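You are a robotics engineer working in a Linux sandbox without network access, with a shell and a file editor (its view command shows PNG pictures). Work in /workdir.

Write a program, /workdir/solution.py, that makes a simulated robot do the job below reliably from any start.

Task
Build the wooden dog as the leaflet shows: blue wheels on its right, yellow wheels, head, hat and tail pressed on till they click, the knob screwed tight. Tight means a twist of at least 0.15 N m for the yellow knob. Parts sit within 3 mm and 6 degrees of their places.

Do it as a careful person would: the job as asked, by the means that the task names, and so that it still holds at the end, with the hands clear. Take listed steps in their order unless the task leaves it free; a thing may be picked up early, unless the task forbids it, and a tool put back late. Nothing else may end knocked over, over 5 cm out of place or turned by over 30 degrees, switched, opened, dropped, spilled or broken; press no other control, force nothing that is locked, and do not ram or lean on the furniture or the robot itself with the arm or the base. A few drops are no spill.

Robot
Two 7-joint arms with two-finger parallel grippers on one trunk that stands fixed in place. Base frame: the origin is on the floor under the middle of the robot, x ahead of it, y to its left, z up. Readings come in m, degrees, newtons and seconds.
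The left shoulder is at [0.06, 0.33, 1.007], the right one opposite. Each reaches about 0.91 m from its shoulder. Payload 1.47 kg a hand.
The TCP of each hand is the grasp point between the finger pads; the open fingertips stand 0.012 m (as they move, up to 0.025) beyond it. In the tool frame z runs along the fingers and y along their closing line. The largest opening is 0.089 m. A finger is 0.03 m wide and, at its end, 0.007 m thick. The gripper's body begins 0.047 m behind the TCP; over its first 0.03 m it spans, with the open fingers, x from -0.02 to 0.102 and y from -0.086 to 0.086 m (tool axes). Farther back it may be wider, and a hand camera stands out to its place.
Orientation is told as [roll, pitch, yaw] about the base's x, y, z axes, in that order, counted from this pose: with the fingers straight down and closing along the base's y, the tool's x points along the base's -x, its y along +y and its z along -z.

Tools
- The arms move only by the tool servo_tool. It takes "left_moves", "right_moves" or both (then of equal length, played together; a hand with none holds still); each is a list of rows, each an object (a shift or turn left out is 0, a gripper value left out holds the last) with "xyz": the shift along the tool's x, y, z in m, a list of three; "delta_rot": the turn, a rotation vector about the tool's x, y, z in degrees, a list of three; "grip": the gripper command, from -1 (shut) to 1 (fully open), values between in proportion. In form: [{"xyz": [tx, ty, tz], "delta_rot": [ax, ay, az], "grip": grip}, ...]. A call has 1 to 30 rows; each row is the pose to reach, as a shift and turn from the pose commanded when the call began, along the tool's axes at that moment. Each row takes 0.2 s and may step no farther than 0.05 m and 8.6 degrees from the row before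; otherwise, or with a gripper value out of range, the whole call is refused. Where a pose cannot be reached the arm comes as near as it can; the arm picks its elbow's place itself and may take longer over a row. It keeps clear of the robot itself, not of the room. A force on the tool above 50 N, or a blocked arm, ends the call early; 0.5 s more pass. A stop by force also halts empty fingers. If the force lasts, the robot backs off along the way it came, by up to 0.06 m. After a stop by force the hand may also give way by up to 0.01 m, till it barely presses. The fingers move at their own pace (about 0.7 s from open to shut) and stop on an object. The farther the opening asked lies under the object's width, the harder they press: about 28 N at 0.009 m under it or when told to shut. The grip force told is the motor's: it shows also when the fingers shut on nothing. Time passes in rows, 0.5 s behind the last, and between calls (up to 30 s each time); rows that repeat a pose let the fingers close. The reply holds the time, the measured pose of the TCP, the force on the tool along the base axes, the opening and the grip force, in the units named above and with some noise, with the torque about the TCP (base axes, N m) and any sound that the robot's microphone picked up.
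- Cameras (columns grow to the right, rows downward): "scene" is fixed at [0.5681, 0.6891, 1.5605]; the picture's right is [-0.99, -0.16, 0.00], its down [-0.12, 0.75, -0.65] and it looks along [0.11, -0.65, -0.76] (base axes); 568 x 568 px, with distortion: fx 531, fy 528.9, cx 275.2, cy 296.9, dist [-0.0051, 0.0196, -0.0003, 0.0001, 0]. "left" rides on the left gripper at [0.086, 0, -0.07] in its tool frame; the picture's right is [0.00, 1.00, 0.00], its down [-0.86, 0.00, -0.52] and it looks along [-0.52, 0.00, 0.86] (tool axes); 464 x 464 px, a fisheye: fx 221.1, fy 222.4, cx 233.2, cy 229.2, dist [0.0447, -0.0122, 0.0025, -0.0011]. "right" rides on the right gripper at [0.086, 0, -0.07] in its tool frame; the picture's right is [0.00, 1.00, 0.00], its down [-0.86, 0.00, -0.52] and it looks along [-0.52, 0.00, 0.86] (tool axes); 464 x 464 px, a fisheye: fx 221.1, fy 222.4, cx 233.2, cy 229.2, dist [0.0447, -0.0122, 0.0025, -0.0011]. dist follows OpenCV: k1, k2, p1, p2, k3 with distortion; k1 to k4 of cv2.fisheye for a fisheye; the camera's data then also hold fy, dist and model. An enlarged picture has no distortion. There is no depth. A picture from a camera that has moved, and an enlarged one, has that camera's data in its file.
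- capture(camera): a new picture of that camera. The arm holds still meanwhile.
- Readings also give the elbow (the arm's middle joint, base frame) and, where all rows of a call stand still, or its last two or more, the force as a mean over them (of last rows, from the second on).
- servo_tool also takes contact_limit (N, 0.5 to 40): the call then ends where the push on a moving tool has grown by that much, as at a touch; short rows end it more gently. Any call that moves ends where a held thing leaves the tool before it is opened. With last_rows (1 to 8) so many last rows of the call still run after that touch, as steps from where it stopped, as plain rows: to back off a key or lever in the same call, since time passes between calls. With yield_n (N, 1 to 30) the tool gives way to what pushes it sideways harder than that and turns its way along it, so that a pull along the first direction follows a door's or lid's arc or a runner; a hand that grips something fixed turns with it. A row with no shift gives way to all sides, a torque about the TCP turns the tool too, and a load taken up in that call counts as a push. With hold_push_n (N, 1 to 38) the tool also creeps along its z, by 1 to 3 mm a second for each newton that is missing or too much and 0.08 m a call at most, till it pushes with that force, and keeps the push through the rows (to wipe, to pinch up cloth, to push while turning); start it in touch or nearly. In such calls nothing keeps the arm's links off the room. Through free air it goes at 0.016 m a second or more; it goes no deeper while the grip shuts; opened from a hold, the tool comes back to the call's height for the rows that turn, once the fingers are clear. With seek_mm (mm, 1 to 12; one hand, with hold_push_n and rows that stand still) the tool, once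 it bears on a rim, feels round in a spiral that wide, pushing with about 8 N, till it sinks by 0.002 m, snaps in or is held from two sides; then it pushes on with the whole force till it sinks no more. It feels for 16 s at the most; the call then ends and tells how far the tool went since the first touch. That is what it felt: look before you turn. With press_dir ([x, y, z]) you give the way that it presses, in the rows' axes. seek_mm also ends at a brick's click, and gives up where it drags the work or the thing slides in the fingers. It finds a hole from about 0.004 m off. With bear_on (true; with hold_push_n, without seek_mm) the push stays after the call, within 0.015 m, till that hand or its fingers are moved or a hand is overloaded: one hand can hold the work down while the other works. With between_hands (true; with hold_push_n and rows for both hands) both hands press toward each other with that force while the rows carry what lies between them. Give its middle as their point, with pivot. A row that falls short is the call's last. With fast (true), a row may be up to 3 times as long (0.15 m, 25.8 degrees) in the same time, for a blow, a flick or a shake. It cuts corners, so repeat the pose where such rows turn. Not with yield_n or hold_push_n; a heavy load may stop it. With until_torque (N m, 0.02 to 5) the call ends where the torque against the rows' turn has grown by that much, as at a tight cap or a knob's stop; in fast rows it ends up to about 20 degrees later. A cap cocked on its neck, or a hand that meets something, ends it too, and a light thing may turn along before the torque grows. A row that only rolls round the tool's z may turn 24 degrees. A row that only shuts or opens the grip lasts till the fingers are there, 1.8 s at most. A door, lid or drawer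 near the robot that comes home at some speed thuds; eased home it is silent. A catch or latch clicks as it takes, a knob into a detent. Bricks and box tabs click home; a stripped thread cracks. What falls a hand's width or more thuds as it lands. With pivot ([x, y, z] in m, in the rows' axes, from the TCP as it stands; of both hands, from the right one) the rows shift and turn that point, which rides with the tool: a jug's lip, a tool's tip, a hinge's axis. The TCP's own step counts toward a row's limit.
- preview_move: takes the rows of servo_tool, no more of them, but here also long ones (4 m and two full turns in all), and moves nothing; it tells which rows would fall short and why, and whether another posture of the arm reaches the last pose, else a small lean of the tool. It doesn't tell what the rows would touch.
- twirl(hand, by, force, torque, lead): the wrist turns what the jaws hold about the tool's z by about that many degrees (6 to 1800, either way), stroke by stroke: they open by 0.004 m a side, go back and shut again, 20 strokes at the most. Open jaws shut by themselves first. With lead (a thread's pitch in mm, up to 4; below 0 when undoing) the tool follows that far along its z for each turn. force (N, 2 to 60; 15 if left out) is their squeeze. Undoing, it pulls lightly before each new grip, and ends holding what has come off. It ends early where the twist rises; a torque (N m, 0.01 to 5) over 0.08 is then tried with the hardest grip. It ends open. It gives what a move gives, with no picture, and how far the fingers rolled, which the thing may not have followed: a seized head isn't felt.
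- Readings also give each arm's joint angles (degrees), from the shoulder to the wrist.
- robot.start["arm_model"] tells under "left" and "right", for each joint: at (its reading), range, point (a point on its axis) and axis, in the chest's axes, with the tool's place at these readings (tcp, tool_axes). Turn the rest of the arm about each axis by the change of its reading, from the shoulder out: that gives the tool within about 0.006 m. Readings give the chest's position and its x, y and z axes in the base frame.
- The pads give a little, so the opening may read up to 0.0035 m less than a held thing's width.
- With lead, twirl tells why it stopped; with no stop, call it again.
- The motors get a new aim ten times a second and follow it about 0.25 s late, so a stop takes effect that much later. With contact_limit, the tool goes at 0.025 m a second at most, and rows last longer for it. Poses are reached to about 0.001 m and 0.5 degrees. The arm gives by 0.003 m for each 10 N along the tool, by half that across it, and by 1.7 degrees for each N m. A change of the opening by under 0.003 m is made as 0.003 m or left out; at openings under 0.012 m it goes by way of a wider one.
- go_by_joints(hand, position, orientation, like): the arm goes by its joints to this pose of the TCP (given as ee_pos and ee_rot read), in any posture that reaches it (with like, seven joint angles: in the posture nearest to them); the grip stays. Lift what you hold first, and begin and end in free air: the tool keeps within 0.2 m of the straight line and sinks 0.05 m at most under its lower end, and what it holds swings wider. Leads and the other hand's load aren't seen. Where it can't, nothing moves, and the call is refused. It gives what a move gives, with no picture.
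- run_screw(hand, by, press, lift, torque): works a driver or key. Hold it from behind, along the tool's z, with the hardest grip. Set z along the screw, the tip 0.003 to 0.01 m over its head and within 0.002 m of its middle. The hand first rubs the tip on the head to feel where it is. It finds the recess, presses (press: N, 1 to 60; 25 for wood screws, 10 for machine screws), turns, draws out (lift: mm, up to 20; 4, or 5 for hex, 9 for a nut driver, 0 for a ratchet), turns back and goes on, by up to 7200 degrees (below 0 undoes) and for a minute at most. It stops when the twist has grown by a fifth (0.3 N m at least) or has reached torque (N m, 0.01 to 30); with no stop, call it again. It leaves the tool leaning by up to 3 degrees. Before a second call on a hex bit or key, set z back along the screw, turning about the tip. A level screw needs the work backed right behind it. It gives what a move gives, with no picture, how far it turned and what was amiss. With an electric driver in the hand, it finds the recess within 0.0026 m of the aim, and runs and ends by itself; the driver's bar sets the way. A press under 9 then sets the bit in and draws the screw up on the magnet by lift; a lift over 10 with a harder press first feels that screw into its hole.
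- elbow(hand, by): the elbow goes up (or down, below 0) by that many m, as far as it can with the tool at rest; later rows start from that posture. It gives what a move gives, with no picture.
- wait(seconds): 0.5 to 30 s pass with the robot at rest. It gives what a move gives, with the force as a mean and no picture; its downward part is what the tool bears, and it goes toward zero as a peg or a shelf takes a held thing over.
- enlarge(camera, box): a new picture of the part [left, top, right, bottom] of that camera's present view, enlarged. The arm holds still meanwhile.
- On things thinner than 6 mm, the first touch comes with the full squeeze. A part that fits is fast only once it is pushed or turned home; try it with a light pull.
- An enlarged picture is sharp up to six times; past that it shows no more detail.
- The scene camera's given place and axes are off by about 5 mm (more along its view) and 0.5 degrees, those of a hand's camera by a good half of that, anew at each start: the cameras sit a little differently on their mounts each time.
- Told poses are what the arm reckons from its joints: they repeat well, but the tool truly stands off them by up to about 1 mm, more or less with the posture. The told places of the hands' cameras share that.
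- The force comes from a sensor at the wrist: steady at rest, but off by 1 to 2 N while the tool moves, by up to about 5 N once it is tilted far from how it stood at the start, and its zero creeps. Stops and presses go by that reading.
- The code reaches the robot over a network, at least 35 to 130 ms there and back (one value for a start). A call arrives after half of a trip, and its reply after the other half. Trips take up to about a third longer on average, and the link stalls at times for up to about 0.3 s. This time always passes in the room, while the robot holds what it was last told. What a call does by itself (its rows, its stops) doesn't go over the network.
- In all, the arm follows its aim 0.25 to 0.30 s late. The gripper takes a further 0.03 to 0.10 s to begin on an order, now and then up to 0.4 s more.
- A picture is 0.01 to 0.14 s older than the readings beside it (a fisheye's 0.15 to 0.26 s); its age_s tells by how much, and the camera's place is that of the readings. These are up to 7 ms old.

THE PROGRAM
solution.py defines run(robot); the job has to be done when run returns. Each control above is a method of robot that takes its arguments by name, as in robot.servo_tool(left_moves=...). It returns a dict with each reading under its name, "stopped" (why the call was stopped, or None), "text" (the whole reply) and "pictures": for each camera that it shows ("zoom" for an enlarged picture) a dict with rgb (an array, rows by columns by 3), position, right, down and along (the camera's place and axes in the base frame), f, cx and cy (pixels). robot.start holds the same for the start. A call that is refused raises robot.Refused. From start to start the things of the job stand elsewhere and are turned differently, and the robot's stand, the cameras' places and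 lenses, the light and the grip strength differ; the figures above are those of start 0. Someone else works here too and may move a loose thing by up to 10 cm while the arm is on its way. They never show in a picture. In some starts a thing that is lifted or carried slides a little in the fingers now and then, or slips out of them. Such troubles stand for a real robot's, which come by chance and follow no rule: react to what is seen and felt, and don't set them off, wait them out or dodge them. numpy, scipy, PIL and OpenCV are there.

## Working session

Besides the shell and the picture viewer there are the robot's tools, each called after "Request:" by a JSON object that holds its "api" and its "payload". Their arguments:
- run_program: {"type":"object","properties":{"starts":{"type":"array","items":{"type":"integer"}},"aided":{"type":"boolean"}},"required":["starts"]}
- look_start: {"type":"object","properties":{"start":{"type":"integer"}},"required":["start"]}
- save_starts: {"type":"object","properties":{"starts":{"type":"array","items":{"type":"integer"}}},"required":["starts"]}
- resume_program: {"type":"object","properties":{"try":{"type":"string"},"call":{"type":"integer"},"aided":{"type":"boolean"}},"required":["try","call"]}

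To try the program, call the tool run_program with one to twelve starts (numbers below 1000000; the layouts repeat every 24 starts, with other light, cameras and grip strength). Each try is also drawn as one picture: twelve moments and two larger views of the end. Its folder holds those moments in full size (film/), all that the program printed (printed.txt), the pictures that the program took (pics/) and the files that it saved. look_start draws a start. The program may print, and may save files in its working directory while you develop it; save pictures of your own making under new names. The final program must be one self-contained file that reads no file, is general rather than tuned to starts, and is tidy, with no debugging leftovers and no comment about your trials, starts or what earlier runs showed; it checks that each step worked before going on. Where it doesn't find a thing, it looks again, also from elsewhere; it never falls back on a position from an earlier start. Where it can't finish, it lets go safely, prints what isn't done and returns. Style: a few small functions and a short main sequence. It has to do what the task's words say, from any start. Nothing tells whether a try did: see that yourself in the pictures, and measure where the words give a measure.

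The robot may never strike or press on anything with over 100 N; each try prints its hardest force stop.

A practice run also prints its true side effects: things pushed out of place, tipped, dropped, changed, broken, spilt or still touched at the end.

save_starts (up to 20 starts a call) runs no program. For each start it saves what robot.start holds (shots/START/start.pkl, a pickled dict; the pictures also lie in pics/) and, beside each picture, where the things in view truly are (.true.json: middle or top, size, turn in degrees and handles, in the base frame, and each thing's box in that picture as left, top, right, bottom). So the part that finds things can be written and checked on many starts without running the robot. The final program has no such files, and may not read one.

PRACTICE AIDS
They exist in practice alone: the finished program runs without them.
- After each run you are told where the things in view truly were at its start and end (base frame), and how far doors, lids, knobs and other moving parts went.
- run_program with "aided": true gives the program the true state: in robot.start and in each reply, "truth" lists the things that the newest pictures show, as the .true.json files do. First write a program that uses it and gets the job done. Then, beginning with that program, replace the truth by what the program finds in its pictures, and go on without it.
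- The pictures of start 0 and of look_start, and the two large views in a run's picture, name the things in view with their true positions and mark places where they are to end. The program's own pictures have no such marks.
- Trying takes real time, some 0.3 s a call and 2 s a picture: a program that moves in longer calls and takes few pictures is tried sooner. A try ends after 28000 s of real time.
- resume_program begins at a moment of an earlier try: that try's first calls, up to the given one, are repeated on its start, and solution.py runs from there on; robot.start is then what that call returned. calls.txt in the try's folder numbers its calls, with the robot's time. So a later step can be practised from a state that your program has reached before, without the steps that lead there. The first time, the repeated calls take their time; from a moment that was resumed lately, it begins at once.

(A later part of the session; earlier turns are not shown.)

```bash
cd /workdir; wc -l src/*.py solution.py; ls runs | tail -5; cat dev/t7.py
```

```text
    84 src/a_geo.py
    99 src/b_parts.py
   167 src/c_vision.py
   203 src/d_arm.py
   118 src/e_bench.py
    65 src/f_search.py
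   241 src/g_shop.py
   251 src/h_build.py
  1325 solution.py
  2553 total
015_start9
016_start2
016_start5
017_start2
017_start3

def roll_rows(arm, deg, step, **k):
    return arm.rows([dict(delta_rot=[0, 0, float(a)]) for a in np.arange(step, deg + 1, step)] + [dict(delta_rot=[0, 0, float(deg)])], **k)
def knob_test(shop):
    dog, part = shop.dog, shop.parts('knob')[0]; seat, entry = SEATS['knob']
    arm, goal = shop.fetch(part, part.alike(dog.pose @ seat), True); seat = inv(dog.pose) @ goal
    lower_onto_peg(shop, arm, seat, entry, 12)
    h = lambda: log('      height', apart(dog.pose @ seat, part.pose), arm['joint angles'])
    h(); arm.push(8, 3, seek_mm=3); h()
    log(list(arm.reading))
    roll_rows(arm, 100, 20, hold_push_n=5, until_torque=0.1); h()
    arm.held = None
    def see():
        shop.shows(arm, dog, RESTING); shop.shows(arm, part, (.7, .7, 4, 1, 1, 1)); h()
    for _ in range(3):
        arm.note(arm.robot.twirl(hand=arm.side, by=1800, lead=1.5, torque=0.22)); log(arm.reading['text'][-400:]); see()
        if arm.reading['fingers rolled'] < 1750 if 'fingers rolled' in arm.reading else False: break
    for _ in range(2):
        arm.grip(0); arm.push(10, 4); h()
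        roll_rows(arm, 56, 2, hold_push_n=10, until_torque=0.22); h()
        arm.note(arm.robot.wait(seconds=0.5)); log('  wait', arm['wrist_torque'], arm['wrist_force'])
        arm.grip(40); see()
    shop.release(arm, part); join(shop, part, seat)
STEPS[8], STEPS[9] = ('knob test', knob_test), ('nothing', lambda shop: None)
```

Request:
{"api": "resume_program", "payload": {"try": "017_start2", "call": 338}}

```text
start 2: the program ran to its end; ended at 1556 s after 417 calls; force stops 0; side effects: none; picture: runs/018_start2/film.png
truly, at the start (base frame, m): wooden dog body middle [0.663, 0.139, 0.751], turned 1.0 degrees; blue wheel with axle middle [0.707, 0.296, 0.747], turned 101.0 degrees; blue wheel with axle middle [0.631, 0.508, 0.747], turned -102.0 degrees; gold dog collar middle [0.505, 0.198, 0.71], turned -154.0 degrees; pair of dog ears middle [0.638, -0.076, 0.727], turned 89.0 degrees; green saddle middle [0.568, -0.231, 0.72], turned 85.0 degrees; little drum middle [0.553, -0.313, 0.723], turned -22.0 degrees; yellow wheel middle [0.575, 0.302, 0.717], turned -90.0 degrees; yellow wheel middle [0.545, 0.373, 0.717], turned -163.0 degrees; wooden dog head middle [0.696, -0.004, 0.728], turned 173.0 degrees; yellow knob middle [0.72, -0.286, 0.721], turned -56.0 degrees; wooden dog tail middle [0.676, 0.447, 0.719], turned 41.0 degrees; little blue hat middle [0.693, -0.164, 0.723], turned 93.0 degrees; tray of dog parts middle [0.64, -0.19, 0.712], turned -90.0 degrees
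truly, at the end (base frame, m): wooden dog body middle [0.603, 0.103, 0.762], turned 85.0 degrees; blue wheel with axle middle [0.604, 0.163, 0.729], turned 85.0 degrees; blue wheel with axle middle [0.594, 0.044, 0.729], turned -94.0 degrees; gold dog collar middle [0.597, 0.037, 0.771], turned -112.0 degrees; pair of dog ears middle [0.598, 0.038, 0.806], turned 84.0 degrees; green saddle middle [0.603, 0.111, 0.761], turned 85.0 degrees; little drum middle [0.604, 0.11, 0.784], turned -42.0 degrees; yellow wheel middle [0.629, 0.041, 0.729], turned 85.0 degrees; yellow wheel middle [0.639, 0.16, 0.729], turned -95.0 degrees; wooden dog head middle [0.596, 0.027, 0.805], turned 85.0 degrees; yellow knob middle [0.603, 0.111, 0.809], turned -66.0 degrees; wooden dog tail middle [0.609, 0.177, 0.791], turned -92.0 degrees; little blue hat middle [0.597, 0.037, 0.836], turned 117.0 degrees; tray of wheels middle [0.635, 0.392, 0.712], turned -90.0 degrees; left birch drawer middle [0.631, 0.144, 0.591], slid to 0.0 (shut 0.0, open 0.304); blue stacking ring middle [0.835, -0.07, 0.714], turned -90.0 degrees
truly, parts that move: left birch drawer slides from 0 (shut) to 304 (open) mm: 0 at the start, 0 to 0 on the way, 0 at the end; top grey drawer slides from 0 (shut) to 296 (open) mm: 0 at the start, 0 to 0 on the way, 0 at the end; middle birch drawer slides from 0 (shut) to 304 (open) mm: 0 at the start, 0 to 0 on the way, 0 at the end
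Mishap: the body is not where it should be
Mishap: the left arm was stopped: stopped in row 21 (left hand): the held thing left the tool; the commanded pose is now the measured one
```

```bash
cd /workdir; ls runs/018_start2 | head -20; cut -c1-330 runs/018_start2/log.txt | head -150
```

```text
calls.txt
film
film.png
log.txt
pics
printed.txt
s08.pkl
s09.pkl
s10.pkl
s11.pkl
s12.pkl
s13.pkl
s14.pkl
s15.pkl
s16.pkl
s17.pkl
solution.py
v000.pkl
v001.pkl
v002.pkl
STEP 8 knob test call 338
     #341 t595 servo r {'contact_limit': 6} [ 696.2 -285.8  799.2] F [0.8, -1.0, 2.0] T [0.13, 0.24, 0.07] w51.7 g0  
    v0 search knob 0.80 [ 719.21 -286.32  710.21] up [-0. -0.  1.]
     #347 t606 servo r {'contact_limit': 6} [ 719.4 -286.   738.5] F [0.2, -0.1, 0.0] T [0.01, 0.05, 0.0] w39.6 g0  
    v1 fit red 28 share 0.88 at [604.8  103.78 716.6 ] moved [ 0.26  0.03  0.18 -0.08  0.18  0.27]
    v2 fit yellow 1 share 0.85 at [608.21 109.58 822.28] moved [ 0.04  0.09  0.77 -0.22 -0.42 -0.09]
     #356 t619 servo r {'contact_limit': 3} [608.2 111.1 838.6] F [0.1, 0.0, 0.0] T [0.0, 0.03, 0.0] w27.5 g28  
     #361 t626 servo r {'contact_limit': 5} [608.1 110.6 832.5] F [0.1, 0.3, 0.6] T [-0.03, 0.02, 0.0] w27.2 g28 10: TOUCH 
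      height [-0.42  0.33  7.35  0.06  0.03 -0.34] [ 30.8  58.9  16.9  51.2 -15.2  71.   -0.4]
     #362 t643 servo r {'hold_push_n': 8, 'seek_mm': 3} [607.9 109.8 832.5] F [1.3, 0.1, 7.9] T [0.03, 0.03, 0.03] w27.5 g28  the right tool went since the first touch: [-0.0008, -0.0017, -0.0001]
      height [-0.39 -0.23  7.36  0.56 -0.46 -0.24] [ 30.6  57.6  16.4  53.7 -14.7  69.1  -0.5]
['stopped', 'text', 'clock', 'left_ee_pos', 'left_ee_rot', 'left_wrist_force', 'left_mean force', 'left_wrist_torque', 'left_opening', 'left_grasp_force', 'left_joint angles', 'left_elbow', 'right_ee_pos', 'right_ee_rot', 'right_wrist_force', 'right_mean force', 'right_wrist_torque', 'right_opening', 'right_grasp_force', 'right_
     #363 t645 servo r {'hold_push_n': 5, 'until_torque': 0.1} [606.7 108.5 832.1] F [0.5, -0.2, 4.9] T [-0.14, 0.12, 0.02] w27.5 g28  
      height [  -1.9    -1.54    6.96    1.18    0.52 -100.13] [39.  56.5 -0.6 54.   0.9 68.6 93. ]
     #364 t707 twirl r {'by': 1800, 'lead': 1.5, 'torque': 0.22} [606.1 110.2 829. ] F [0.3, -0.3, 0.1] T [0.04, 0.06, 0.0] w41.7 g0  fingers rolled: 970.0 | strokes: 6
]
right_wrist_force: [0.3, -0.3, 0.1]
right_mean force: [0.28, -0.34, -0.13]
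right_wrist_torque: [0.04, 0.06, 0.0]
right_opening: 0.0417
right_grasp_force: 0.0
right_joint angles: [46.9, 58.5, -16.7, 52.4, 15.1, 70.3, 157.6]
right_elbow: [0.2603, -0.1391, 1.117]
chest position: [-0.0001, 0.0001, 1.007]
chest axes: [[1.0, 0.0, 0.0], [0.0, 1.0, 0.0], [0.0, 0.0, 1.0]]
fingers rolled: 970.0
strokes: 6
    v3 fit red 28 share 0.85 at [597.61 100.5  716.47] moved [ -7.19  -3.28  -0.13   0.07   0.28 -15.87]
    v4 fit yellow 1 share 0.73 at [605.11 108.19 798.83] moved [-1.77 -0.65 -5.75 -0.13 -0.22 -0.11]
      height [  0.75   2.87   1.34   1.31   0.19 -84.37] [ 46.9  58.5 -16.7  52.4  15.1  70.3 157.6]
     #369 t772 twirl r {'by': 1800, 'lead': 1.5, 'torque': 0.22} [603.5 110.8 826.3] F [0.3, -0.1, 0.0] T [0.01, 0.05, 0.01] w41.7 g0  fingers rolled: 900.0 | strokes: 6
4]
right_wrist_force: [0.3, -0.1, 0.0]
right_mean force: [0.14, 0.07, 0.04]
right_wrist_torque: [0.01, 0.05, 0.01]
right_opening: 0.0417
right_grasp_force: 0.1
right_joint angles: [47.6, 58.6, -17.6, 52.9, 16.0, 70.2, 157.4]
right_elbow: [0.2577, -0.137, 1.1171]
chest position: [-0.0001, 0.0001, 1.007]
chest axes: [[1.0, 0.0, 0.0], [0.0, 1.0, 0.0], [0.0, 0.0, 1.0]]
fingers rolled: 900.0
strokes: 6
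    v5 fit red 28 share 0.15 at [603.51 111.92 716.36] moved [ 5.89 11.42 -0.11  0.03 -0.09 -2.74]
    v6 fit yellow 1 share 0.21 at [604.75 108.13 797.76] moved [-0.36 -0.06 -1.07 -0.33  0.04 -0.02]
      height [  0.75   2.87   1.34   1.31   0.19 -84.37] [ 47.6  58.6 -17.6  52.9  16.   70.2 157.4]
     #374 t836 twirl r {'by': 1800, 'lead': 1.5, 'torque': 0.22} [604.4 111.6 824.5] F [0.2, 0.1, -0.1] T [-0.02, 0.04, 0.0] w41.7 g0  fingers rolled: 900.0 | strokes: 6
]
right_wrist_force: [0.2, 0.1, -0.1]
right_mean force: [0.16, 0.11, 0.06]
right_wrist_torque: [-0.02, 0.04, 0.0]
right_opening: 0.0417
right_grasp_force: 0.0
right_joint angles: [47.5, 59.2, -17.5, 52.0, 15.6, 70.6, 157.2]
right_elbow: [0.2588, -0.1361, 1.1141]
chest position: [-0.0001, 0.0001, 1.007]
chest axes: [[1.0, 0.0, 0.0], [0.0, 1.0, 0.0], [0.0, 0.0, 1.0]]
fingers rolled: 900.0
strokes: 6
    v7 fit red 28 share 0.11 at [595.9  103.27 716.41] moved [-1.71  2.77 -0.05  0.05 -0.08  3.36]
    v8 fit yellow 1 share 0.69 at [602.28 109.98 796.38] moved [-2.83  1.79 -2.45 -0.06 -0.13  0.22]
      height [ -2.45   3.81  -1.13   1.39   0.06 -84.15] [ 47.5  59.2 -17.5  52.   15.6  70.6 157.2]
     #380 t843 servo r {'hold_push_n': 10} [604.8 113.9 824.3] F [-1.8, -0.1, 9.5] T [-0.05, 0.13, 0.04] w27.5 g27  
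      height [ -2.45   3.81  -1.13   1.39   0.06 -84.15] [ 47.6  59.1 -17.4  52.3  15.7  69.9 157.2]
     #381 t844 servo r {'hold_push_n': 10, 'until_torque': 0.22} [605.2 113.5 823.9] F [-0.4, -0.2, 0.0] T [0.0, 0.03, -0.05] w27.5 g28 3: the torque grew by the amount asked 
      height [ -2.45   3.81  -1.13   1.39   0.06 -84.15] [ 47.6  59.2 -17.6  52.3  15.9  69.9 158.5]
  wait [-0.04 -0.01  0.  ] [ 0.1 -0.2 -0.3]
    v9 fit red 28 share 0.10 at [597.24 103.86 716.42] moved [-0.38  3.36 -0.05  0.04 -0.09  3.06]
    v10 fit yellow 1 share 0.75 at [603.16 109.65 797.59] moved [ 0.88 -0.33  1.21 -0.86 -0.7   0.21]
      height [ -1.52   3.74   0.09   1.54  -1.14 -83.92] [ 47.7  59.2 -17.6  52.3  15.8  69.9 158.4]
     #389 t852 servo r {'hold_push_n': 10} [606.  115.5 823.9] F [-0.6, -0.1, 9.8] T [-0.04, 0.13, 0.04] w27.5 g28  
      height [ -1.52   3.74   0.09   1.54  -1.14 -83.92] [ 47.7  59.3 -17.6  52.1  15.9  69.5 158.3]
     #390 t857 servo r {'hold_push_n': 10, 'until_torque': 0.22} [606.  113.2 821.9] F [1.0, -1.0, 10.0] T [-0.1, 0.16, 0.14] w28.1 g28  right hand out of reach, approached as far as the arm can: row 17 (row 17: joint 7 at its end (1 is at the shoulder); short by 0.0 m and 1.0 degrees)
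      height [ -1.52   3.74   0.09   1.54  -1.14 -83.92] [ 65.2  76.7 -73.6  49.4  69.3  85.6 176.4]
  wait [-0.1   0.14 -0.02] [ 0.6 -0.2 10.3]
    v11 fit red 28 share 0.10 at [596.35 104.55 716.3 ] moved [-1.26  4.05 -0.17 -0.03 -0.14  3.73]
    v12 fit yellow 1 share 0.57 at [602.88 110.55 796.57] moved [-0.29  0.89 -1.02  0.06  0.35 -0.02]
      height [ -2.03   4.52  -0.93   1.25  -0.89 -83.95] [ 65.9  85.6 -93.5  48.6  89.1  94.7 175.5]
     #398 t866 servo r  [606. 113. 822.] F [0.2, 0.1, 0.0] T [-0.02, 0.04, 0.0] w52.0 g0  right hand out of reach, approached as far as the arm can: row 1 (row 1: joint 7 at its end (1 is at the shoulder); short by 0.005 m and 0.0 degrees)
     #399 t867 servo r  [605.  113.5 833.4] F [-0.1, 0.0, -0.1] T [0.0, -0.02, 0.01] w52.0 g0  right hand out of reach, approached as far as the arm can: row 2 (row 2: joint 7 at its end (1 is at the shoulder); short by 0.013 m and 0.0 degrees)
     #400 t868 servo r  [603.5 114.  849. ] F [0.0, 0.2, -0.2] T [-0.03, 0.01, 0.01] w52.0 g0  right hand out of reach, approached as far as the arm can: row 2 (row 2: joint 7 at its end (1 is at the shoulder); short by 0.011 m and 0.0 degrees)
     #401 t869 servo r  [604.6 112.7 852.2] F [0.0, 0.2, -0.4] T [-0.04, 0.01, 0.01] w52.0 g0  right hand out of reach, approached as far as the arm can: row 1 (row 1: joint 7 at its end (1 is at the shoulder); short by 0.008 m and 1.0 degrees)
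STEP 9 nothing call 401
STEP 10 putting the collar on call 401
     #402 t870 servo r  [604.2 113.  858.6] F [0.3, 0.3, -0.3] T [-0.04, 0.04, 0.0] w52.0 g0  right hand out of reach, approached as far as the arm can: row 2 (row 2: joint 7 at its end (1 is at the shoulder); short by 0.005 m and 5.0 degrees)
     #403 t871 servo r  [604.1 111.6 858.7] F [0.2, -0.1, -0.1] T [0.01, 0.03, 0.0] w52.0 g0  right hand out of reach, approached as far as the arm can: row 1 (row 1: joint 7 at its end (1 is at the shoulder); short by 0.005 m and 5.0 degrees)
     #404 t872 servo r  [602.4 111.8 871. ] F [-0.1, 0.1, -0.4] T [-0.02, -0.02, 0.0] w52.0 g0  right hand out of reach, approached as far as the arm can: row 1 (row 1: joint 7 at its end (1 is at the shoulder); short by 0.012 m and 0.0 degrees)
     #407 t884 servo r {'contact_limit': 6} [503.6 174.8 829.5] F [-0.7, 0.9, 0.3] T [-0.14, -0.09, -0.04] w52.0 g0  
     #408 t886 servo r {'contact_limit': 6} [504.4 174.5 799.2] F [-0.6, 0.8, 0.4] T [-0.14, -0.08, -0.04] w52.0 g0  
    v13 search collar 0.94 [504.7  197.98 705.07] up [ 0. -0.  1.]
     #417 t907 servo l {'contact_limit': 6} [504.2 197.7 730.8] F [-0.2, -0.7, 0.7] T [0.08, -0.02, 0.0] w50.3 g0  
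     #421 t915 servo l {'contact_limit': 6} [550.5  54.3 825.4] F [-0.2, -0.4, 0.6] T [0.03, -0.02, -0.01] w37.2 g27  
    v14 fit red 29 share 0.23 at [596.83 103.54 717.2 ] moved [-0.78  3.04  0.73 -0.1  -0.05  5.45]
MISHAP the body is not where it should be
     #427 t928 servo l {'contact_limit': 6} [540.7 176.  756.4] F [-0.2, -0.8, 0.6] T [0.09, -0.02, -0.01] w37.2 g28  
    v15 fit gold 2 share 0.54 at [540.15 176.15 731.19] moved [0.36 0.05 0.87 0.19 0.54 0.04]
    v15 fit gold 2 share 0.55 at [540.12 176.15 731.17] moved [0.39 0.06 0.85 0.24 0.84 0.1 ]
     #431 t933 servo l {'contact_limit': 4} [541.  175.6 735.5] F [-0.1, -0.5, 0.6] T [0.05, 0.0, -0.01] w37.2 g28  
     #434 t937 servo l {'contact_limit': 3} [541.  175.3 730.8] F [-0.1, -0.6, 0.7] T [0.08, 0.02, -0.01] w37.2 g28 8: TOUCH 
    v16 search body 0.75 [600.17 102.36 716.82] up [-0. -0.  1.]
    v16 search head 0.84 [681.36 -32.69 727.8 ] up [ 0. -1. -0.]
    v16 search ears 0.78 [636.88 -76.34 709.92] up [0. 0. 1.]
    v16 search collar 0.75 [539.23 175.59 705.14] up [-0.    0.01  1.  ]
    v16 search hat 0.68 [ 692.62 -164.4   709.97] up [0. 0. 1.]
    v16 search tail 0.78 [655.21 434.4  721.77] up [-0.99  0.   -0.1 ]
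    v20 search collar 0.89 [540.02 175.96 705.04] up [-0.  0.  1.]
     #463 t1014 servo l {'contact_limit': 6} [541.  175.9 731. ] F [-0.3, -0.6, 0.6] T [0.07, -0.04, -0.02] w50.3 g0  
     #467 t1022 servo l {'contact_limit': 6} [596.8  37.2 826.4] F [-0.1, -0.8, 0.8] T [0.1, 0.0, -0.01] w37.2 g28  
    v21 fit red 29 share 0.76 at [601.17 102.13 716.39] moved [ 1.   -0.23 -0.43 -0.1   0.16 -0.32]
    v22 fit gold 2 share 0.77 at [596.44  37.38 800.9 ] moved [0.36 0.05 0.68 0.17 0.6  0.06]
     #473 t1028 servo l {'contact_limit': 3} [598.4  35.6 815.7] F [-0.4, -1.0, 0.7] T [0.12, -0.06, -0.02] w37.2 g28  
     #478 t1036 servo l {'contact_limit': 5} [598.2  35.3 800.5] F [-0.4, -0.6, 0.4] T [0.08, -0.05, -0.02] w37.2 g28 15: TOUCH 
     #479 t1054 servo l {'hold_push_n': 10, 'seek_mm': 3} [597.3  37.4 790.6] F [0.4, -0.1, 7.0] T [-0.05, -0.08, -0.01] w37.2 g28  the left tool went since the first touch: [-0.0013, 0.0022, -0.001]
     #480 t1055 servo l {'contact_limit': 3} [596.9  36.8 790.6] F [-0.5, -0.2, 7.4] T [-0.05, -0.02, -0.03] w37.2 g28  
    v23 fit red 29 share 0.73 at [600.4  103.86 715.69] moved [-0.78  1.73 -0.7   0.47  0.54 -1.38]
    v24 fit gold 2 share 0.97 at [595.7   37.51 765.77] moved [ 0.33 -0.2   0.52 -1.07 -0.65 -0.2 ]
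    SEATED collar True [ 0.37 -0.08  0.53 -0.78 -0.98 -0.21]
STEP 11 putting the head on call 486
     #489 t1067 servo l {'contact_limit': 6} [664.8  -0.4 799.7] F [0.0, -0.4, 1.0] T [0.06, 0.05, 0.0] w49.1 g0  
    v25 search head 0.83 [681.99 -31.28 728.17] up [ 0. -1. -0.]
     #496 t1086 servo l {'contact_limit': 6} [696.5  -8.5 746.6] F [-0.3, -0.4, 0.1] T [0.02, -0.03, 0.0] w83.1 g0  
     #500 t1097 servo l {'contact_limit': 6} [ 577.5 -187.5  758.8] F [-0.2, -0.9, 2.9] T [0.06, 0.48, 0.09] w68.0 g28  
    v26 fit red 6 share 0.61 at [ 596.28 -177.87  733.98] moved [-0.37  1.54 -0.66  0.1   0.79  0.22]
    v26 fit red 6 share 0.61 at [ 596.32 -177.86  733.92] moved [-0.41  1.53 -0.72  0.08  0.81  0.23]
     #504 t1102 servo l {'contact_limit': 4} [ 578.  -185.8  740.3] F [-0.1, -0.6, 3.0] T [0.04, 0.5, 0.06] w68.0 g28  
     #509 t1108 servo l {'contact_limit': 3} [ 578.  -185.4  735. ] F [0.3, -1.1, 4.1] T [0.07, 0.43, 0.15] w68.0 g27 8: TOUCH 
    v27 search head 0.86 [ 595.81 -175.72  709.93] up [ 0. -0.  1.]
     #521 t1136 servo r {'contact_limit': 6} [ 595.3 -175.4  745.7] F [0.0, 0.3, -0.2] T [-0.05, 0.01, 0.03] w58.0 g0  
    v28 fit red 31 share 0.80 at [600.87 103.12 715.96] moved [ 0.47 -0.74  0.27 -0.21 -0.27  0.29]
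    v29 fit red 6 share 0.52 at [595.64  37.23 798.21] moved [ 0.21  0.11 -0.    0.06 -0.55 -0.15]
    v29 fit red 6 share 0.52 at [595.64  37.22 798.21] moved [ 0.21  0.11 -0.01  0.07 -0.56 -0.14]
     #530 t1148 servo r {'contact_limit': 3} [596.3  37.  826.1] F [-0.2, 0.3, -1.0] T [-0.04, -0.04, 0.02] w46.1 g28  
     #535 t1156 servo r {'contact_limit': 5} [597.3  37.6 813.4] F [-0.6, 0.3, 3.6] T [-0.06, -0.03, 0.02] w46.1 g28  
    v30 fit red 31 share 0.84 at [600.72 102.84 715.88] moved [-0.15 -0.28 -0.08  0.02  0.09 -0.04]
    v31 fit red 6 share 0.91 at [596.76  36.8  777.28] moved [ 0.79  0.02 -0.36 -0.84 -0.83 -0.08]
    SEATED head True [-0.08  0.79  1.65  0.9  -0.76 -0.09]
STEP 12 pressing the head home call 541
     #545 t1170 servo r {'contact_limit': 3} [596.7  37.  858.5] F [-0.4, 0.3, 1.0] T [-0.06, -0.05, 0.02] w0.0 g22 12: TOUCH 
     #546 t1172 servo r {'hold_push_n': 8} [598.4  38.5 858. ] F [-0.5, 0.9, 7.3] T [-0.05, 0.0, 0.02] w0.0 g21  
     #547 t1173 servo r {'hold_push_n': 12} [598.2  38.8 856.9] F [-1.8, -0.2, 11.1] T [-0.03, -0.01, 0.03] w0.0 g22  heard: snap
    v32 fit red 37 share 0.86 at [600.76 102.34 715.76] moved [ 0.03 -0.5  -0.11 -0.16  0.02  0.06]
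STEP 13 putting the ears on call 551
     #554 t1186 servo r {'contact_limit': 6} [617.3 -88.  799.4] F [0.3, -0.1, 1.8] T [-0.04, 0.14, 0.04] w0.0 g22  
    v33 search ears 0.74 [637.4  -76.19 709.85] up [-0. -0.  1.]
     #560 t1198 servo r {'contact_limit': 6} [637.8 -79.  743.9] F [-0.2, 0.8, 0.3] T [-0.14, -0.04, 0.01] w70.0 g0  
     #564 t1205 servo r {'contact_limit': 6} [596.1  33.2 863.4] F [-0.6, 0.8, 0.1] T [-0.13, -0.09, -0.01] w58.8 g28  
    v34 fit red 37 share 0.88 at [601.22 102.6  715.8 ] moved [ 0.46  0.26  0.04 -0.   -0.05 -0.05]
    v35 fit brown 4 share 0.54 at [595.6   35.99 829.23] moved [ 0.06 -0.29 -0.68 -0.72  0.52 -0.01]
    v35 fit brown 4 share 0.54 at [595.59  35.91 829.09] moved [ 0.14 -0.3  -0.82 -0.77  0.54 -0.03]
     #570 t1212 servo r {'contact_limit': 3} [596.7  34.8 855.4] F [-0.5, 0.9, 0.1] T [-0.15, -0.09, -0.01] w58.8 g28  
```

View /workdir/runs/018_start2/film.png

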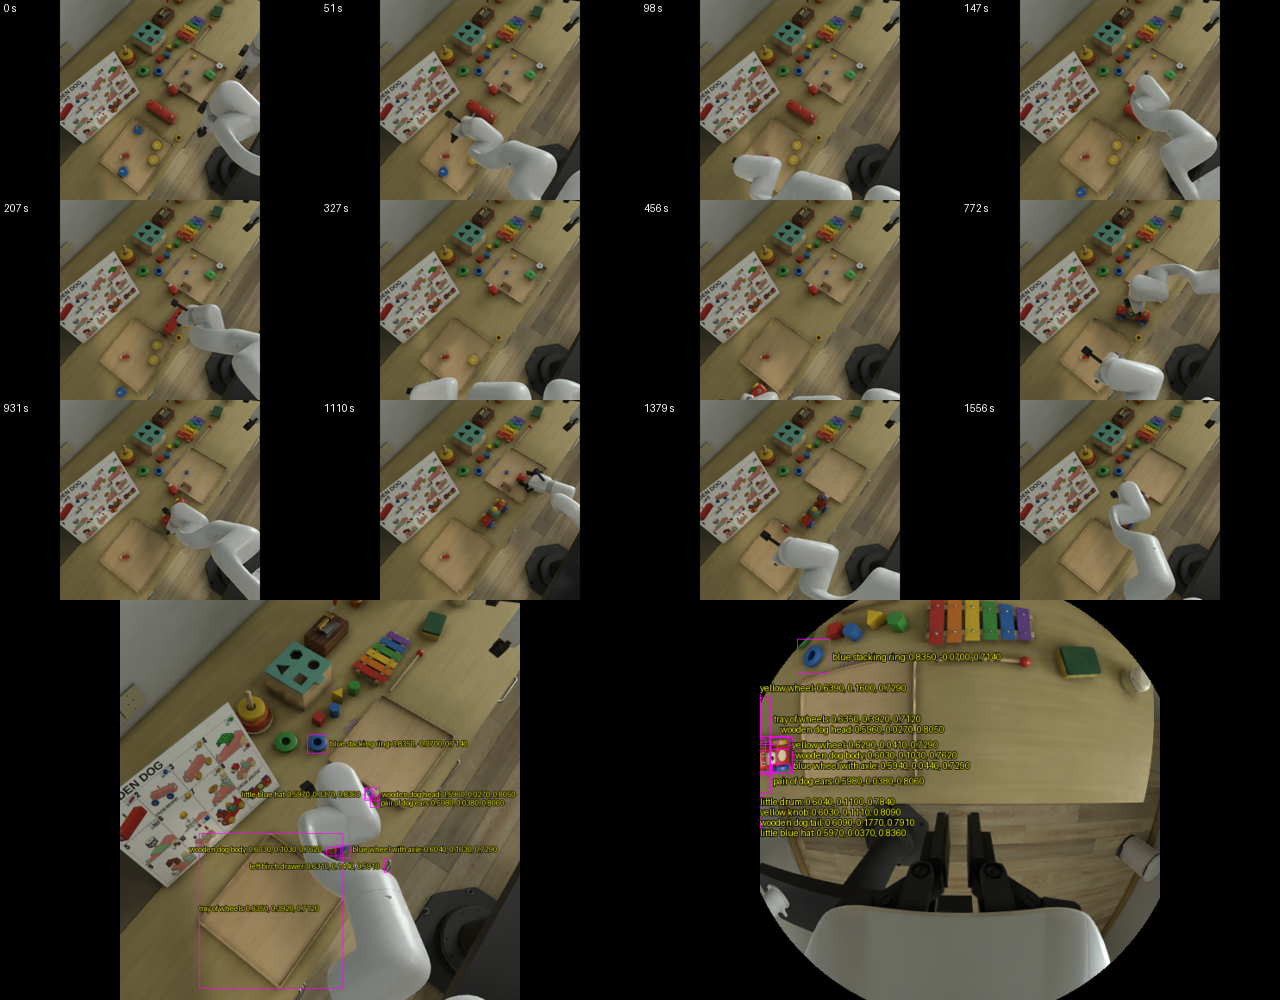

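```bash
cd /workdir; cat src/a_geo.py src/b_parts.py src/c_vision.py
```

```text
"""Builds the wooden dog of the leaflet. Lengths are in mm, angles in degrees, poses are 4 x 4 matrices."""
from functools import cache, partial
from itertools import chain

import cv2
import numpy as np
from scipy.optimize import least_squares
from scipy.spatial import ConvexHull
from scipy.spatial.transform import Rotation

X, Y, Z = np.eye(3)
HERE, DOWN = np.eye(4), np.diag([-1.0, 1.0, -1.0, 1.0])
inv, norm = np.linalg.inv, np.linalg.norm


class Failed(Exception):
    """A step did not work."""


# ---------------------------------------------------------------- geometry

def shift(x=0.0, y=0.0, z=0.0):
    pose = np.eye(4)
    pose[:3, 3] = x, y, z
    return pose


def turn(axis, degrees=1.0):
    pose = np.eye(4)
    pose[:3, :3] = cv2.Rodrigues(np.radians(np.multiply(axis, degrees)))[0]
    return pose


def nudge(six):
    return shift(*six[:3]) @ turn(six[3:])


def apart(a, b):
    """The shift and the turn that lead from pose a to pose b, in a's axes."""
    step = inv(a) @ b
    return np.r_[step[:3, 3], Rotation.from_matrix(step[:3, :3]).as_rotvec(degrees=True)]


def carry(pose, points):
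    return points @ pose[:3, :3].T + pose[:3, 3]


class Solid:
    """A convex piece of one paint."""

    def __init__(self, paint, points, at=HERE):
        self.paint, self.points = paint, carry(at, np.array(points, float))
        self.planes = np.unique(ConvexHull(self.points).equations.round(5), axis=0)

    def depth(self, eye, rays):
        slope = rays @ self.planes[:, :3].T + 1e-12
        reach = -(self.planes[:, :3] @ eye + self.planes[:, 3]) / slope
        near, far = np.where(slope < 0, reach, 0).max(1), np.where(slope > 0, reach, np.inf).min(1)
        return np.where(near < far, near, np.inf)


def lathe(paint, profile, at=HERE):
    around = np.radians(np.arange(0, 360, 10))
    return Solid(paint, [(r * np.cos(a), r * np.sin(a), z) for r, z in profile for a in around], at)


def puck(paint, radius, low, high, chamfer=0.0, at=HERE):
    return lathe(paint, [(radius - chamfer, low), (radius, low + chamfer), (radius, high - chamfer), (radius - chamfer, high)], at)


def spot(paint, radius, at):
    return puck(paint, radius, -0.1, 0.1, at=at)


def ball(paint, radius, at):
    return lathe(paint, [(radius * np.sin(a), radius * np.cos(a)) for a in np.radians(np.arange(10, 180, 20))], at)


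def block(paint, low, high, rounding=0.0):
    corners = np.array([(x, y, z) for x in (-1, 1) for y in (-1, 1) for z in (-1, 1)])
    bulge = np.array([(x, y, z) for x in (0, 1, 2) for y in (0, 1, 2) for z in (0, 1, 2) if 2 in (x, y, z)])
    bulge = rounding * (bulge / norm(bulge, axis=1)[:, None] - 1)
    middle, half = np.add(high, low) / 2, np.abs(np.subtract(high, low)) / 2
    return Solid(paint, (middle + corners[:, None] * (half + bulge)).reshape(-1, 3))


# ---------------------------------------------------------------- the parts
# Each part's frame has its origin under its middle, x towards the dog's nose and z up.

def ear(side):
    outline = (10.3, 0), (15, 5), (15, 11), (11.7, 34)
    return Solid("brown", [(end * x, side * y, z) for end in (-1, 1) for y in (24.4, 29.2) for x, z in outline])


SHAPES = {
    "body": [block("red", (-90, -24, 0), (90, 24, 50), 5), puck("wood", 10, 50, 60, at=shift(66)),
             block("wood", (61, -5, 60), (71, 5, 71.5)), puck("wood", 4, 50, 92, at=shift(-8)),
             puck("wood", 4, 50, 61, at=shift(-74)),
             *(spot("hole", 4.4, shift(x, y, 12) @ turn(X, 90)) for x in (-60, 60) for y in (-24, 24))],
    "blue wheel": [puck("blue", 24, 0, 14, 2.5), puck("wood", 4, 14, 64), puck("wood", 3, 63, 74, 1)],
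    "yellow wheel": [puck("yellow", 24, 0, 14, 2.5), spot("white", 8, shift(z=14))],
    "saddle": [block("green", (-25, -29, 16), (25, 29, 21), 1.5), block("green", (-25, -29, 0), (25, -24.6, 20), 1.5),
               block("green", (-25, 24.6, 0), (25, 29, 20), 1.5), spot("hole", 4.4, shift(z=21))],
    "drum": [puck("white", 19.6, 0, 26, 0.5), puck("blue", 20, 1.2, 3.9), puck("blue", 20, 22.1, 24.8),
             spot("white", 19, shift(z=25.9)), spot("hole", 4.4, shift(z=26.1))],
    "knob": [lathe("yellow", [(12.3, 0), (13.7, 1.4), (13.7, 15.5), (11.5, 19), (7, 22), (1, 23)])],
    "collar": [puck("gold", 19, 0, 10, 1.8), spot("hole", 10.1, shift(z=10))],
    "head": [block("red", (-24, -23, 0), (24, 23, 42), 7), block("white", (16, -15, 2.5), (44, 15, 23), 7),
             puck("wood", 3.2, 42, 57), ball("hole", 5, shift(42.5, 0, 17)),
             ball("hole", 4.7, shift(22, -10.7, 29.5)), ball("hole", 4.7, shift(22, 10.7, 29.5))],
    "ears": [block("brown", (-11.7, -29.2, 30), (11.7, 29.2, 35), 1), ear(1), ear(-1), spot("hole", 4, shift(z=35))],
    "hat": [lathe("blue", [(10.2, 0), (11.8, 1.6), (11.8, 17.2), (10.7, 18.3)]), ball("yellow", 3.85, shift(z=21.4))],
    "tail": [lathe("red", [(10, 0), (10, 15.4), (5.1, 35)]), ball("white", 7.6, shift(z=40.6))],
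}

# The ways in which a part can lie: the usual ones, and those after a fall.
LYING, FLIPPED, TIPPED = turn(X, 90), turn(X, 180), turn(Y, 90)
RESTS = {
    "body": ([HERE, LYING], [inv(LYING)]),
    "blue wheel": ([HERE], [turn(Y, 109)]),
    "yellow wheel": ([HERE], [FLIPPED, TIPPED]),
    "saddle": ([HERE], [FLIPPED, LYING, TIPPED]),
    "drum": ([HERE], [TIPPED]),
    "knob": ([HERE], [TIPPED]),
    "collar": ([HERE], [TIPPED]),
    "head": ([HERE, LYING, inv(LYING)], [inv(TIPPED)]),
    "ears": ([HERE], [FLIPPED, LYING, turn(Y, 98)]),
    "hat": ([HERE], [TIPPED]),
    "tail": ([HERE, turn(Y, 96)], []),
}
CORNERED = "body", "saddle", "head", "ears"

# Where a part may be pinched: a frame whose z points to the hand, the width there, turns about that z, and a cost.
ALL_ROUND, ACROSS, LENGTHWISE = range(0, 360, 15), (0, 180), (90, 270)
PINCHES = {
    "body": [(shift(-8, 0, 75), 8, ALL_ROUND, 0)],
    "post": [(shift(-8, 0, 77), 8, LENGTHWISE, 0)],
    "lying body": [(shift(x, 6, 25) @ inv(LYING), 50, ACROSS, cost) for x, cost in ((16, 0), (-32, 1.5))],
    "blue wheel": [(shift(z=44), 8, ALL_ROUND, 0)],
    "yellow wheel": [(shift(z=7), 48, ALL_ROUND, 0)],
    "saddle": [(shift(z=14), 58, ACROSS, 0), (shift(z=18), 50, LENGTHWISE, 1)],
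    "drum": [(shift(z=15), 40, ALL_ROUND, 0)],
    "knob": [(shift(z=11), 27.5, ALL_ROUND, 0)],
    "collar": [(shift(z=6), 38, ALL_ROUND, 0)],
    "head": [(shift(z=24), 46, ACROSS, 0), (shift(11.5, 0, 17), 71, LENGTHWISE, 0.5)],
    "ears": [(shift(z=24), 58.4, ACROSS, 0), (shift(z=32), 23.4, LENGTHWISE, 1)],
    "hat": [(shift(z=11), 23.6, ALL_ROUND, 0)],
    "tail": [(shift(z=11), 20, ALL_ROUND, 0)],
    "lying tail": [(shift(z=33), 16, ACROSS, 0), (shift(z=10), 20, ACROSS, 0), (shift(z=24) @ inv(TIPPED), 48, LENGTHWISE, 0)],
}

# Where a part belongs in the body's frame, and how far above that its hole meets the peg.
WHEEL_SEATS = {kind: [shift(x, y, 12) @ turn(X, -90) for x in (60, -60)] for kind, y in (("blue wheel", -38), ("yellow wheel", 26))}
SEATS = {"saddle": (shift(-8, 0, 34), 42), "drum": (shift(-8, 0, 55), 37), "knob": (shift(-8, 0, 81), 11),
         "collar": (shift(66, 0, 50), 21.5), "head": (shift(66, 0, 60), 11.5), "ears": (shift(66, 0, 72), 30),
         "hat": (shift(66, 0, 107), 10), "tail": (shift(-74, 0, 50), 11)}


class Thing:
    def __init__(self, kind, pose=HERE):
        self.kind, self.pose, self.solids, self.paints = kind, pose, list(SHAPES[kind]), {SHAPES[kind][0].paint}

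    def add(self, kind, seat):
        self.solids += [Solid(solid.paint, solid.points, seat) for solid in SHAPES[kind]]
        self.paints.add(SHAPES[kind][0].paint)

    def placed(self):
        return [(solid, self.pose) for solid in self.solids]

    def points(self, pose=None):
        return carry(self.pose if pose is None else pose, np.concatenate([solid.points for solid in self.solids]))

    def middle(self):
        return carry(self.pose, self.solids[0].points.mean(0))

    def pinch(self, pose=None):
        lying = (self.pose if pose is None else pose)[2, 2] < 0.7 and "lying " + self.kind in PINCHES
        return "lying " * int(lying) + self.kind

    def alike(self, pose):
        """The pose and those that differ only by the part's symmetry."""
        step = 15 if self.kind not in CORNERED else 180 if self.kind in ("saddle", "ears") else 360
        return np.array([pose @ turn(Z, yaw) for yaw in range(0, 360, step)])


# ---------------------------------------------------------------- seeing

# Log red/green, log blue/green and brightness of each paint, matt and with a sheen, against those of the wood around it.
PAINTS = dict(red=[(0.92, 0.08, 0.0)], blue=[(-0.8, 0.8, 0.1)], yellow=[(0.05, -0.82, 0.02)], green=[(-0.95, -0.36, 0.0)],
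              gold=[(0.12, -0.72, 0.03), (0.15, -0.5, 0.07)], brown=[(0.33, -0.13, -0.1), (0.29, -0.01, -0.08)],
              white=[(-0.12, 0.27, 0.15), (-0.15, 0.29, 0.05)], black=[(-0.12, 0.33, -0.33)])


def likeness(tint, full):
    share = np.clip(tint @ full / (full @ full), 0.85, 1.6)
    return np.clip(1.1 - norm(tint - share[..., None] * full, axis=2) / norm(full) / 0.7, 0, 1)


def sample(image, at):
    return cv2.remap(image, at.astype(np.float32), None, cv2.INTER_LINEAR, borderMode=cv2.BORDER_REPLICATE)


class Picture:
    """An enlarged picture with its camera's pose. 'Placed' solids are pairs of a solid and its pose."""

    def __init__(self, data, pose):
        self.rgb, self.pose = data["rgb"].astype(np.float32), pose
        self.focal, self.centre = data["f"], np.array([data["cx"], data["cy"]])
        logs = np.log(cv2.GaussianBlur(self.rgb, (0, 0), 0.8) + 4)
        tint = np.dstack([logs[..., 0] - logs[..., 1], logs[..., 2] - logs[..., 1], 0.3 * logs.max(2)])
        wood = np.hypot(tint[..., 0] - 0.14, tint[..., 1] + 0.42) < 0.22
        tint -= np.median(tint[wood] if wood.any() else tint[0], axis=0)
        self.paints = {name: np.max([likeness(tint, np.float32(full)) for full in shades], 0) for name, shades in PAINTS.items()}
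        self.paints["blue"] = np.maximum(self.paints["blue"] - 0.3 * self.paints["white"], 0)

    def pixels(self, points):
        seen = carry(inv(self.pose), points)
        return self.centre + self.focal * seen[:, :2] / np.maximum(seen[:, 2:], 1)

    def rays(self, pixels):
        return np.c_[(pixels - self.centre) / self.focal, np.ones(len(pixels))] @ self.pose[:3, :3].T

    def foremost(self, pixels, placed):
        """Which of the placed solids shows at each pixel; one past the last where none does."""
        rays, depths = self.rays(pixels), np.full((len(placed) + 1, len(pixels)), np.inf)
        depths[-1] = 1e6
        for depth, (solid, pose) in zip(depths, placed):
            outline = self.pixels(carry(pose, solid.points))
            near = ((pixels >= outline.min(0)) & (pixels <= outline.max(0))).all(1)
            depth[near] = solid.depth(carry(inv(pose), self.pose[:3, 3]), rays[near] @ inv(pose)[:3, :3].T)
        return depths.argmin(0)

    def outline(self, solid, pose):
        """Points of a solid along its outline, and the outline's outward normals in the picture."""
        flat = self.pixels(carry(pose, solid.points))
        first = cv2.convexHull(flat.astype(np.float32), returnPoints=False)[:, 0]
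        second = np.roll(first, -1)
        sides = flat[second] - flat[first]
        lengths = norm(sides, axis=1) + 1e-9
        along = np.arange(2, min(lengths.sum(), 3000), 4)
        k = np.searchsorted(lengths.cumsum(), along)
        share = ((along - lengths.cumsum()[k]) / lengths[k] + 1)[:, None]
        points = solid.points[first[k]] * (1 - share) + solid.points[second[k]] * share
        return points, sides[k][:, ::-1] * (1, -1) / lengths[k, None]

    def borders(self, solids, pose, others):
        """The outline points that should show as a change of paint, with the paints inside and outside."""
        placed = [(solid, pose) for solid in solids] + others
        paints = np.array([solid.paint for solid, _ in placed] + ["wood"])
        outlines = [self.outline(solid, pose) for solid in solids]
        points, normals = (np.concatenate(column) for column in zip(*outlines))
        owner = np.repeat(np.arange(len(solids)), [len(outline[0]) for outline in outlines])
        pixels = self.pixels(carry(pose, points))
        front = self.foremost(np.concatenate([pixels + d * normals for d in (-3, -0.3, 0.3, 3)]), placed).reshape(4, -1)
        inner, outer = paints[front[1]], paints[front[2]]
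        keep = (front[1] == owner) & (inner != outer) & (paints[front[0]] == inner) & (paints[front[3]] == outer)
        keep &= (np.isin(inner, list(PAINTS)) | np.isin(outer, list(PAINTS))) & (outer != "hand") & (inner != "hand")
        keep &= ((pixels > 5) & (pixels < np.array(self.rgb.shape[1::-1]) - 6)).all(1)
        return [column[keep] for column in (points, pixels, normals, inner, outer)]

    def edges(self, pixels, normals, inner, outer, reach):
        """Where the paint does change, within reach pixels along the normals, and how plainly."""
        steps = np.arange(-reach - 4, reach + 5)
        lines = pixels[:, None] + steps[:, None] * normals[:, None]
        inside = sum(sample(self.paints[name], lines) * ((inner == name) * 1.0 - (outer == name))[:, None] for name in PAINTS)
        drop = cv2.filter2D(inside, -1, np.array([[1, 1, 1, 1, 0, -1, -1, -1, -1]]) / 4)[:, 4:-4]
        found = pixels + ((drop * (1 - 0.3 * (steps[4:-4] / reach) ** 2)).argmax(1) - reach)[:, None] * normals
        fine = np.linspace(-3, 3, 13)
        for _ in range(2):
            change = (np.diff(sample(self.rgb, found[:, None] + fine[:, None] * normals[:, None]), axis=1) ** 2).sum(2) + 1e-6
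            found = found + (change @ (fine[1:] - 0.25) / change.sum(1))[:, None] * normals
        return found, np.clip(2 * drop.max(1) - 0.3, 0, 1)

    def fit(self, solids, pose, spread, others=(), axes=HERE, reaches=(5, 12, 28)):
        """Moves solids onto their edges, by about spread along and round the axes. Gives the pose and the share that fits.

        Their size may give a little too, so that a small error in it is not taken for a change of distance."""
        frame, spread = axes.copy(), np.r_[spread, 35 / np.ptp(np.concatenate([solid.points for solid in solids]), axis=0).max()]
        frame[:3, 3] = carry(pose, solids[0].points.mean(0))
        within = inv(frame) @ pose

        def moved(change):
            return frame @ nudge(change[:6]) @ np.diag([1 + change[6] / 100] * 3 + [1]) @ within

        def errors(change, points, found, normals):
            return ((self.pixels(carry(moved(change), points)) - found) * normals).sum(1)

        def misfit(change, edges, weight, scale):
            error = errors(change, *edges) / scale
            return np.r_[change / spread, 0.6 * np.sign(error) * np.sqrt(weight * np.log1p(error ** 2))]

        def attempt(widest):
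            change = np.zeros(7)
            for reach in (widest, widest // 2 + 1, widest // 4 + 2, 3):
                points, pixels, normals, inner, outer = self.borders(solids, moved(change), list(others))
                if len(points) < 10:
                    return np.zeros(7), 0.0
                found, weight = self.edges(pixels, normals, inner, outer, reach)
                edges = points, found, normals
                change = least_squares(misfit, change, x_scale=np.minimum(spread, 1), max_nfev=8,
                                       args=(edges, weight, max(reach / 4, 0.8))).x
            return change, np.mean(np.minimum(2 * weight, 1) * (np.abs(errors(change, *edges)) < 1.6))

        change, share = max(map(attempt, reaches), key=lambda result: result[1] - 0.012 * norm(result[0] / spread) ** 2)
        return frame @ nudge(change[:6]) @ within, share

    def ground(self, pixel, height):
        ray = self.rays(np.array([pixel]))[0]
        return self.pose[:3, 3] + ray * (height - self.pose[2, 3]) / ray[2]

    def blobs(self, paints):
        """The middle, the size and the area of each patch of these paints, in pixels."""
        painted, blobs = np.max([self.paints[paint] for paint in paints], 0), []
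        for level in (0.45, 0.75):
            mask = cv2.morphologyEx(np.uint8(painted > level), cv2.MORPH_CLOSE, np.ones((5, 5)))
            found = [(box[:2] + box[2:4] / 2, box[2:4], box[4]) for box in cv2.connectedComponentsWithStats(mask)[2][1:] if box[4] > 25]
            blobs += [blob for blob in found if all(norm(blob[0] - other[0]) > 15 for other in blobs)]
        return blobs

    def sketch(self, solids, pose):
        """The solids' paints as they would show, each with a mask, and the pixel of the masks' corner."""
        clouds = sorted(((carry(pose, s.points), s.paint) for s in solids), key=lambda c: -norm(c[0].mean(0) - self.pose[:3, 3]))
        flats, paints = [self.pixels(points) for points, _ in clouds], [paint for _, paint in clouds]
        low, high = np.concatenate(flats).min(0).astype(int) - 8, np.concatenate(flats).max(0).astype(int) + 9
        drawn = np.zeros(np.minimum(high - low, 900)[::-1], np.uint8)
        for flat, paint in zip(flats, paints):
            cv2.fillConvexPoly(drawn, cv2.convexHull(np.int32(8 * (flat - low))), paints.index(paint) + 1, shift=3)
        return {paint: np.float32(drawn == paints.index(paint) + 1) for paint in set(paints) - {"wood"}}, drawn, low

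    def match(self, solids, pose, play):
        """Slides the solids by up to play pixels till they cover their paints best. Gives the likeness and the pose."""
        masks, drawn, corner = self.sketch(solids, pose)
        around = cv2.dilate(np.float32(drawn > 0), np.ones((11, 11))) - 0.7 * masks.pop("hole", 0)
        cover, size = 0, np.add(drawn.shape[::-1], 2 * play)
        for paint, mask in masks.items():
            window = cv2.warpAffine(self.paints[paint], np.float32(np.c_[np.eye(2), play - corner]), size)
            cover += cv2.matchTemplate(window, mask - around * (1 - mask), cv2.TM_CCORR)
        _, best, _, at = cv2.minMaxLoc(cover / (sum(mask.sum() for mask in masks.values()) + 1))
        middle = carry(pose, solids[0].points.mean(0))
        return best, shift(*self.ground(self.pixels(middle[None])[0] + at - play, middle[2]) - middle) @ pose

    def erase(self, thing):
        _, drawn, corner = self.sketch(thing.solids, thing.pose)
        hidden = cv2.warpAffine(cv2.dilate(drawn, np.ones((5, 5))), np.float32(np.c_[np.eye(2), corner]), self.rgb.shape[1::-1])
        for paint in self.paints.values():
            paint[hidden > 0] = 0

    def shows(self, points):
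        pixels = self.pixels(points)
        return ((pixels > 0) & (pixels < np.array(self.rgb.shape[1::-1]) - 1)).all(1)
```

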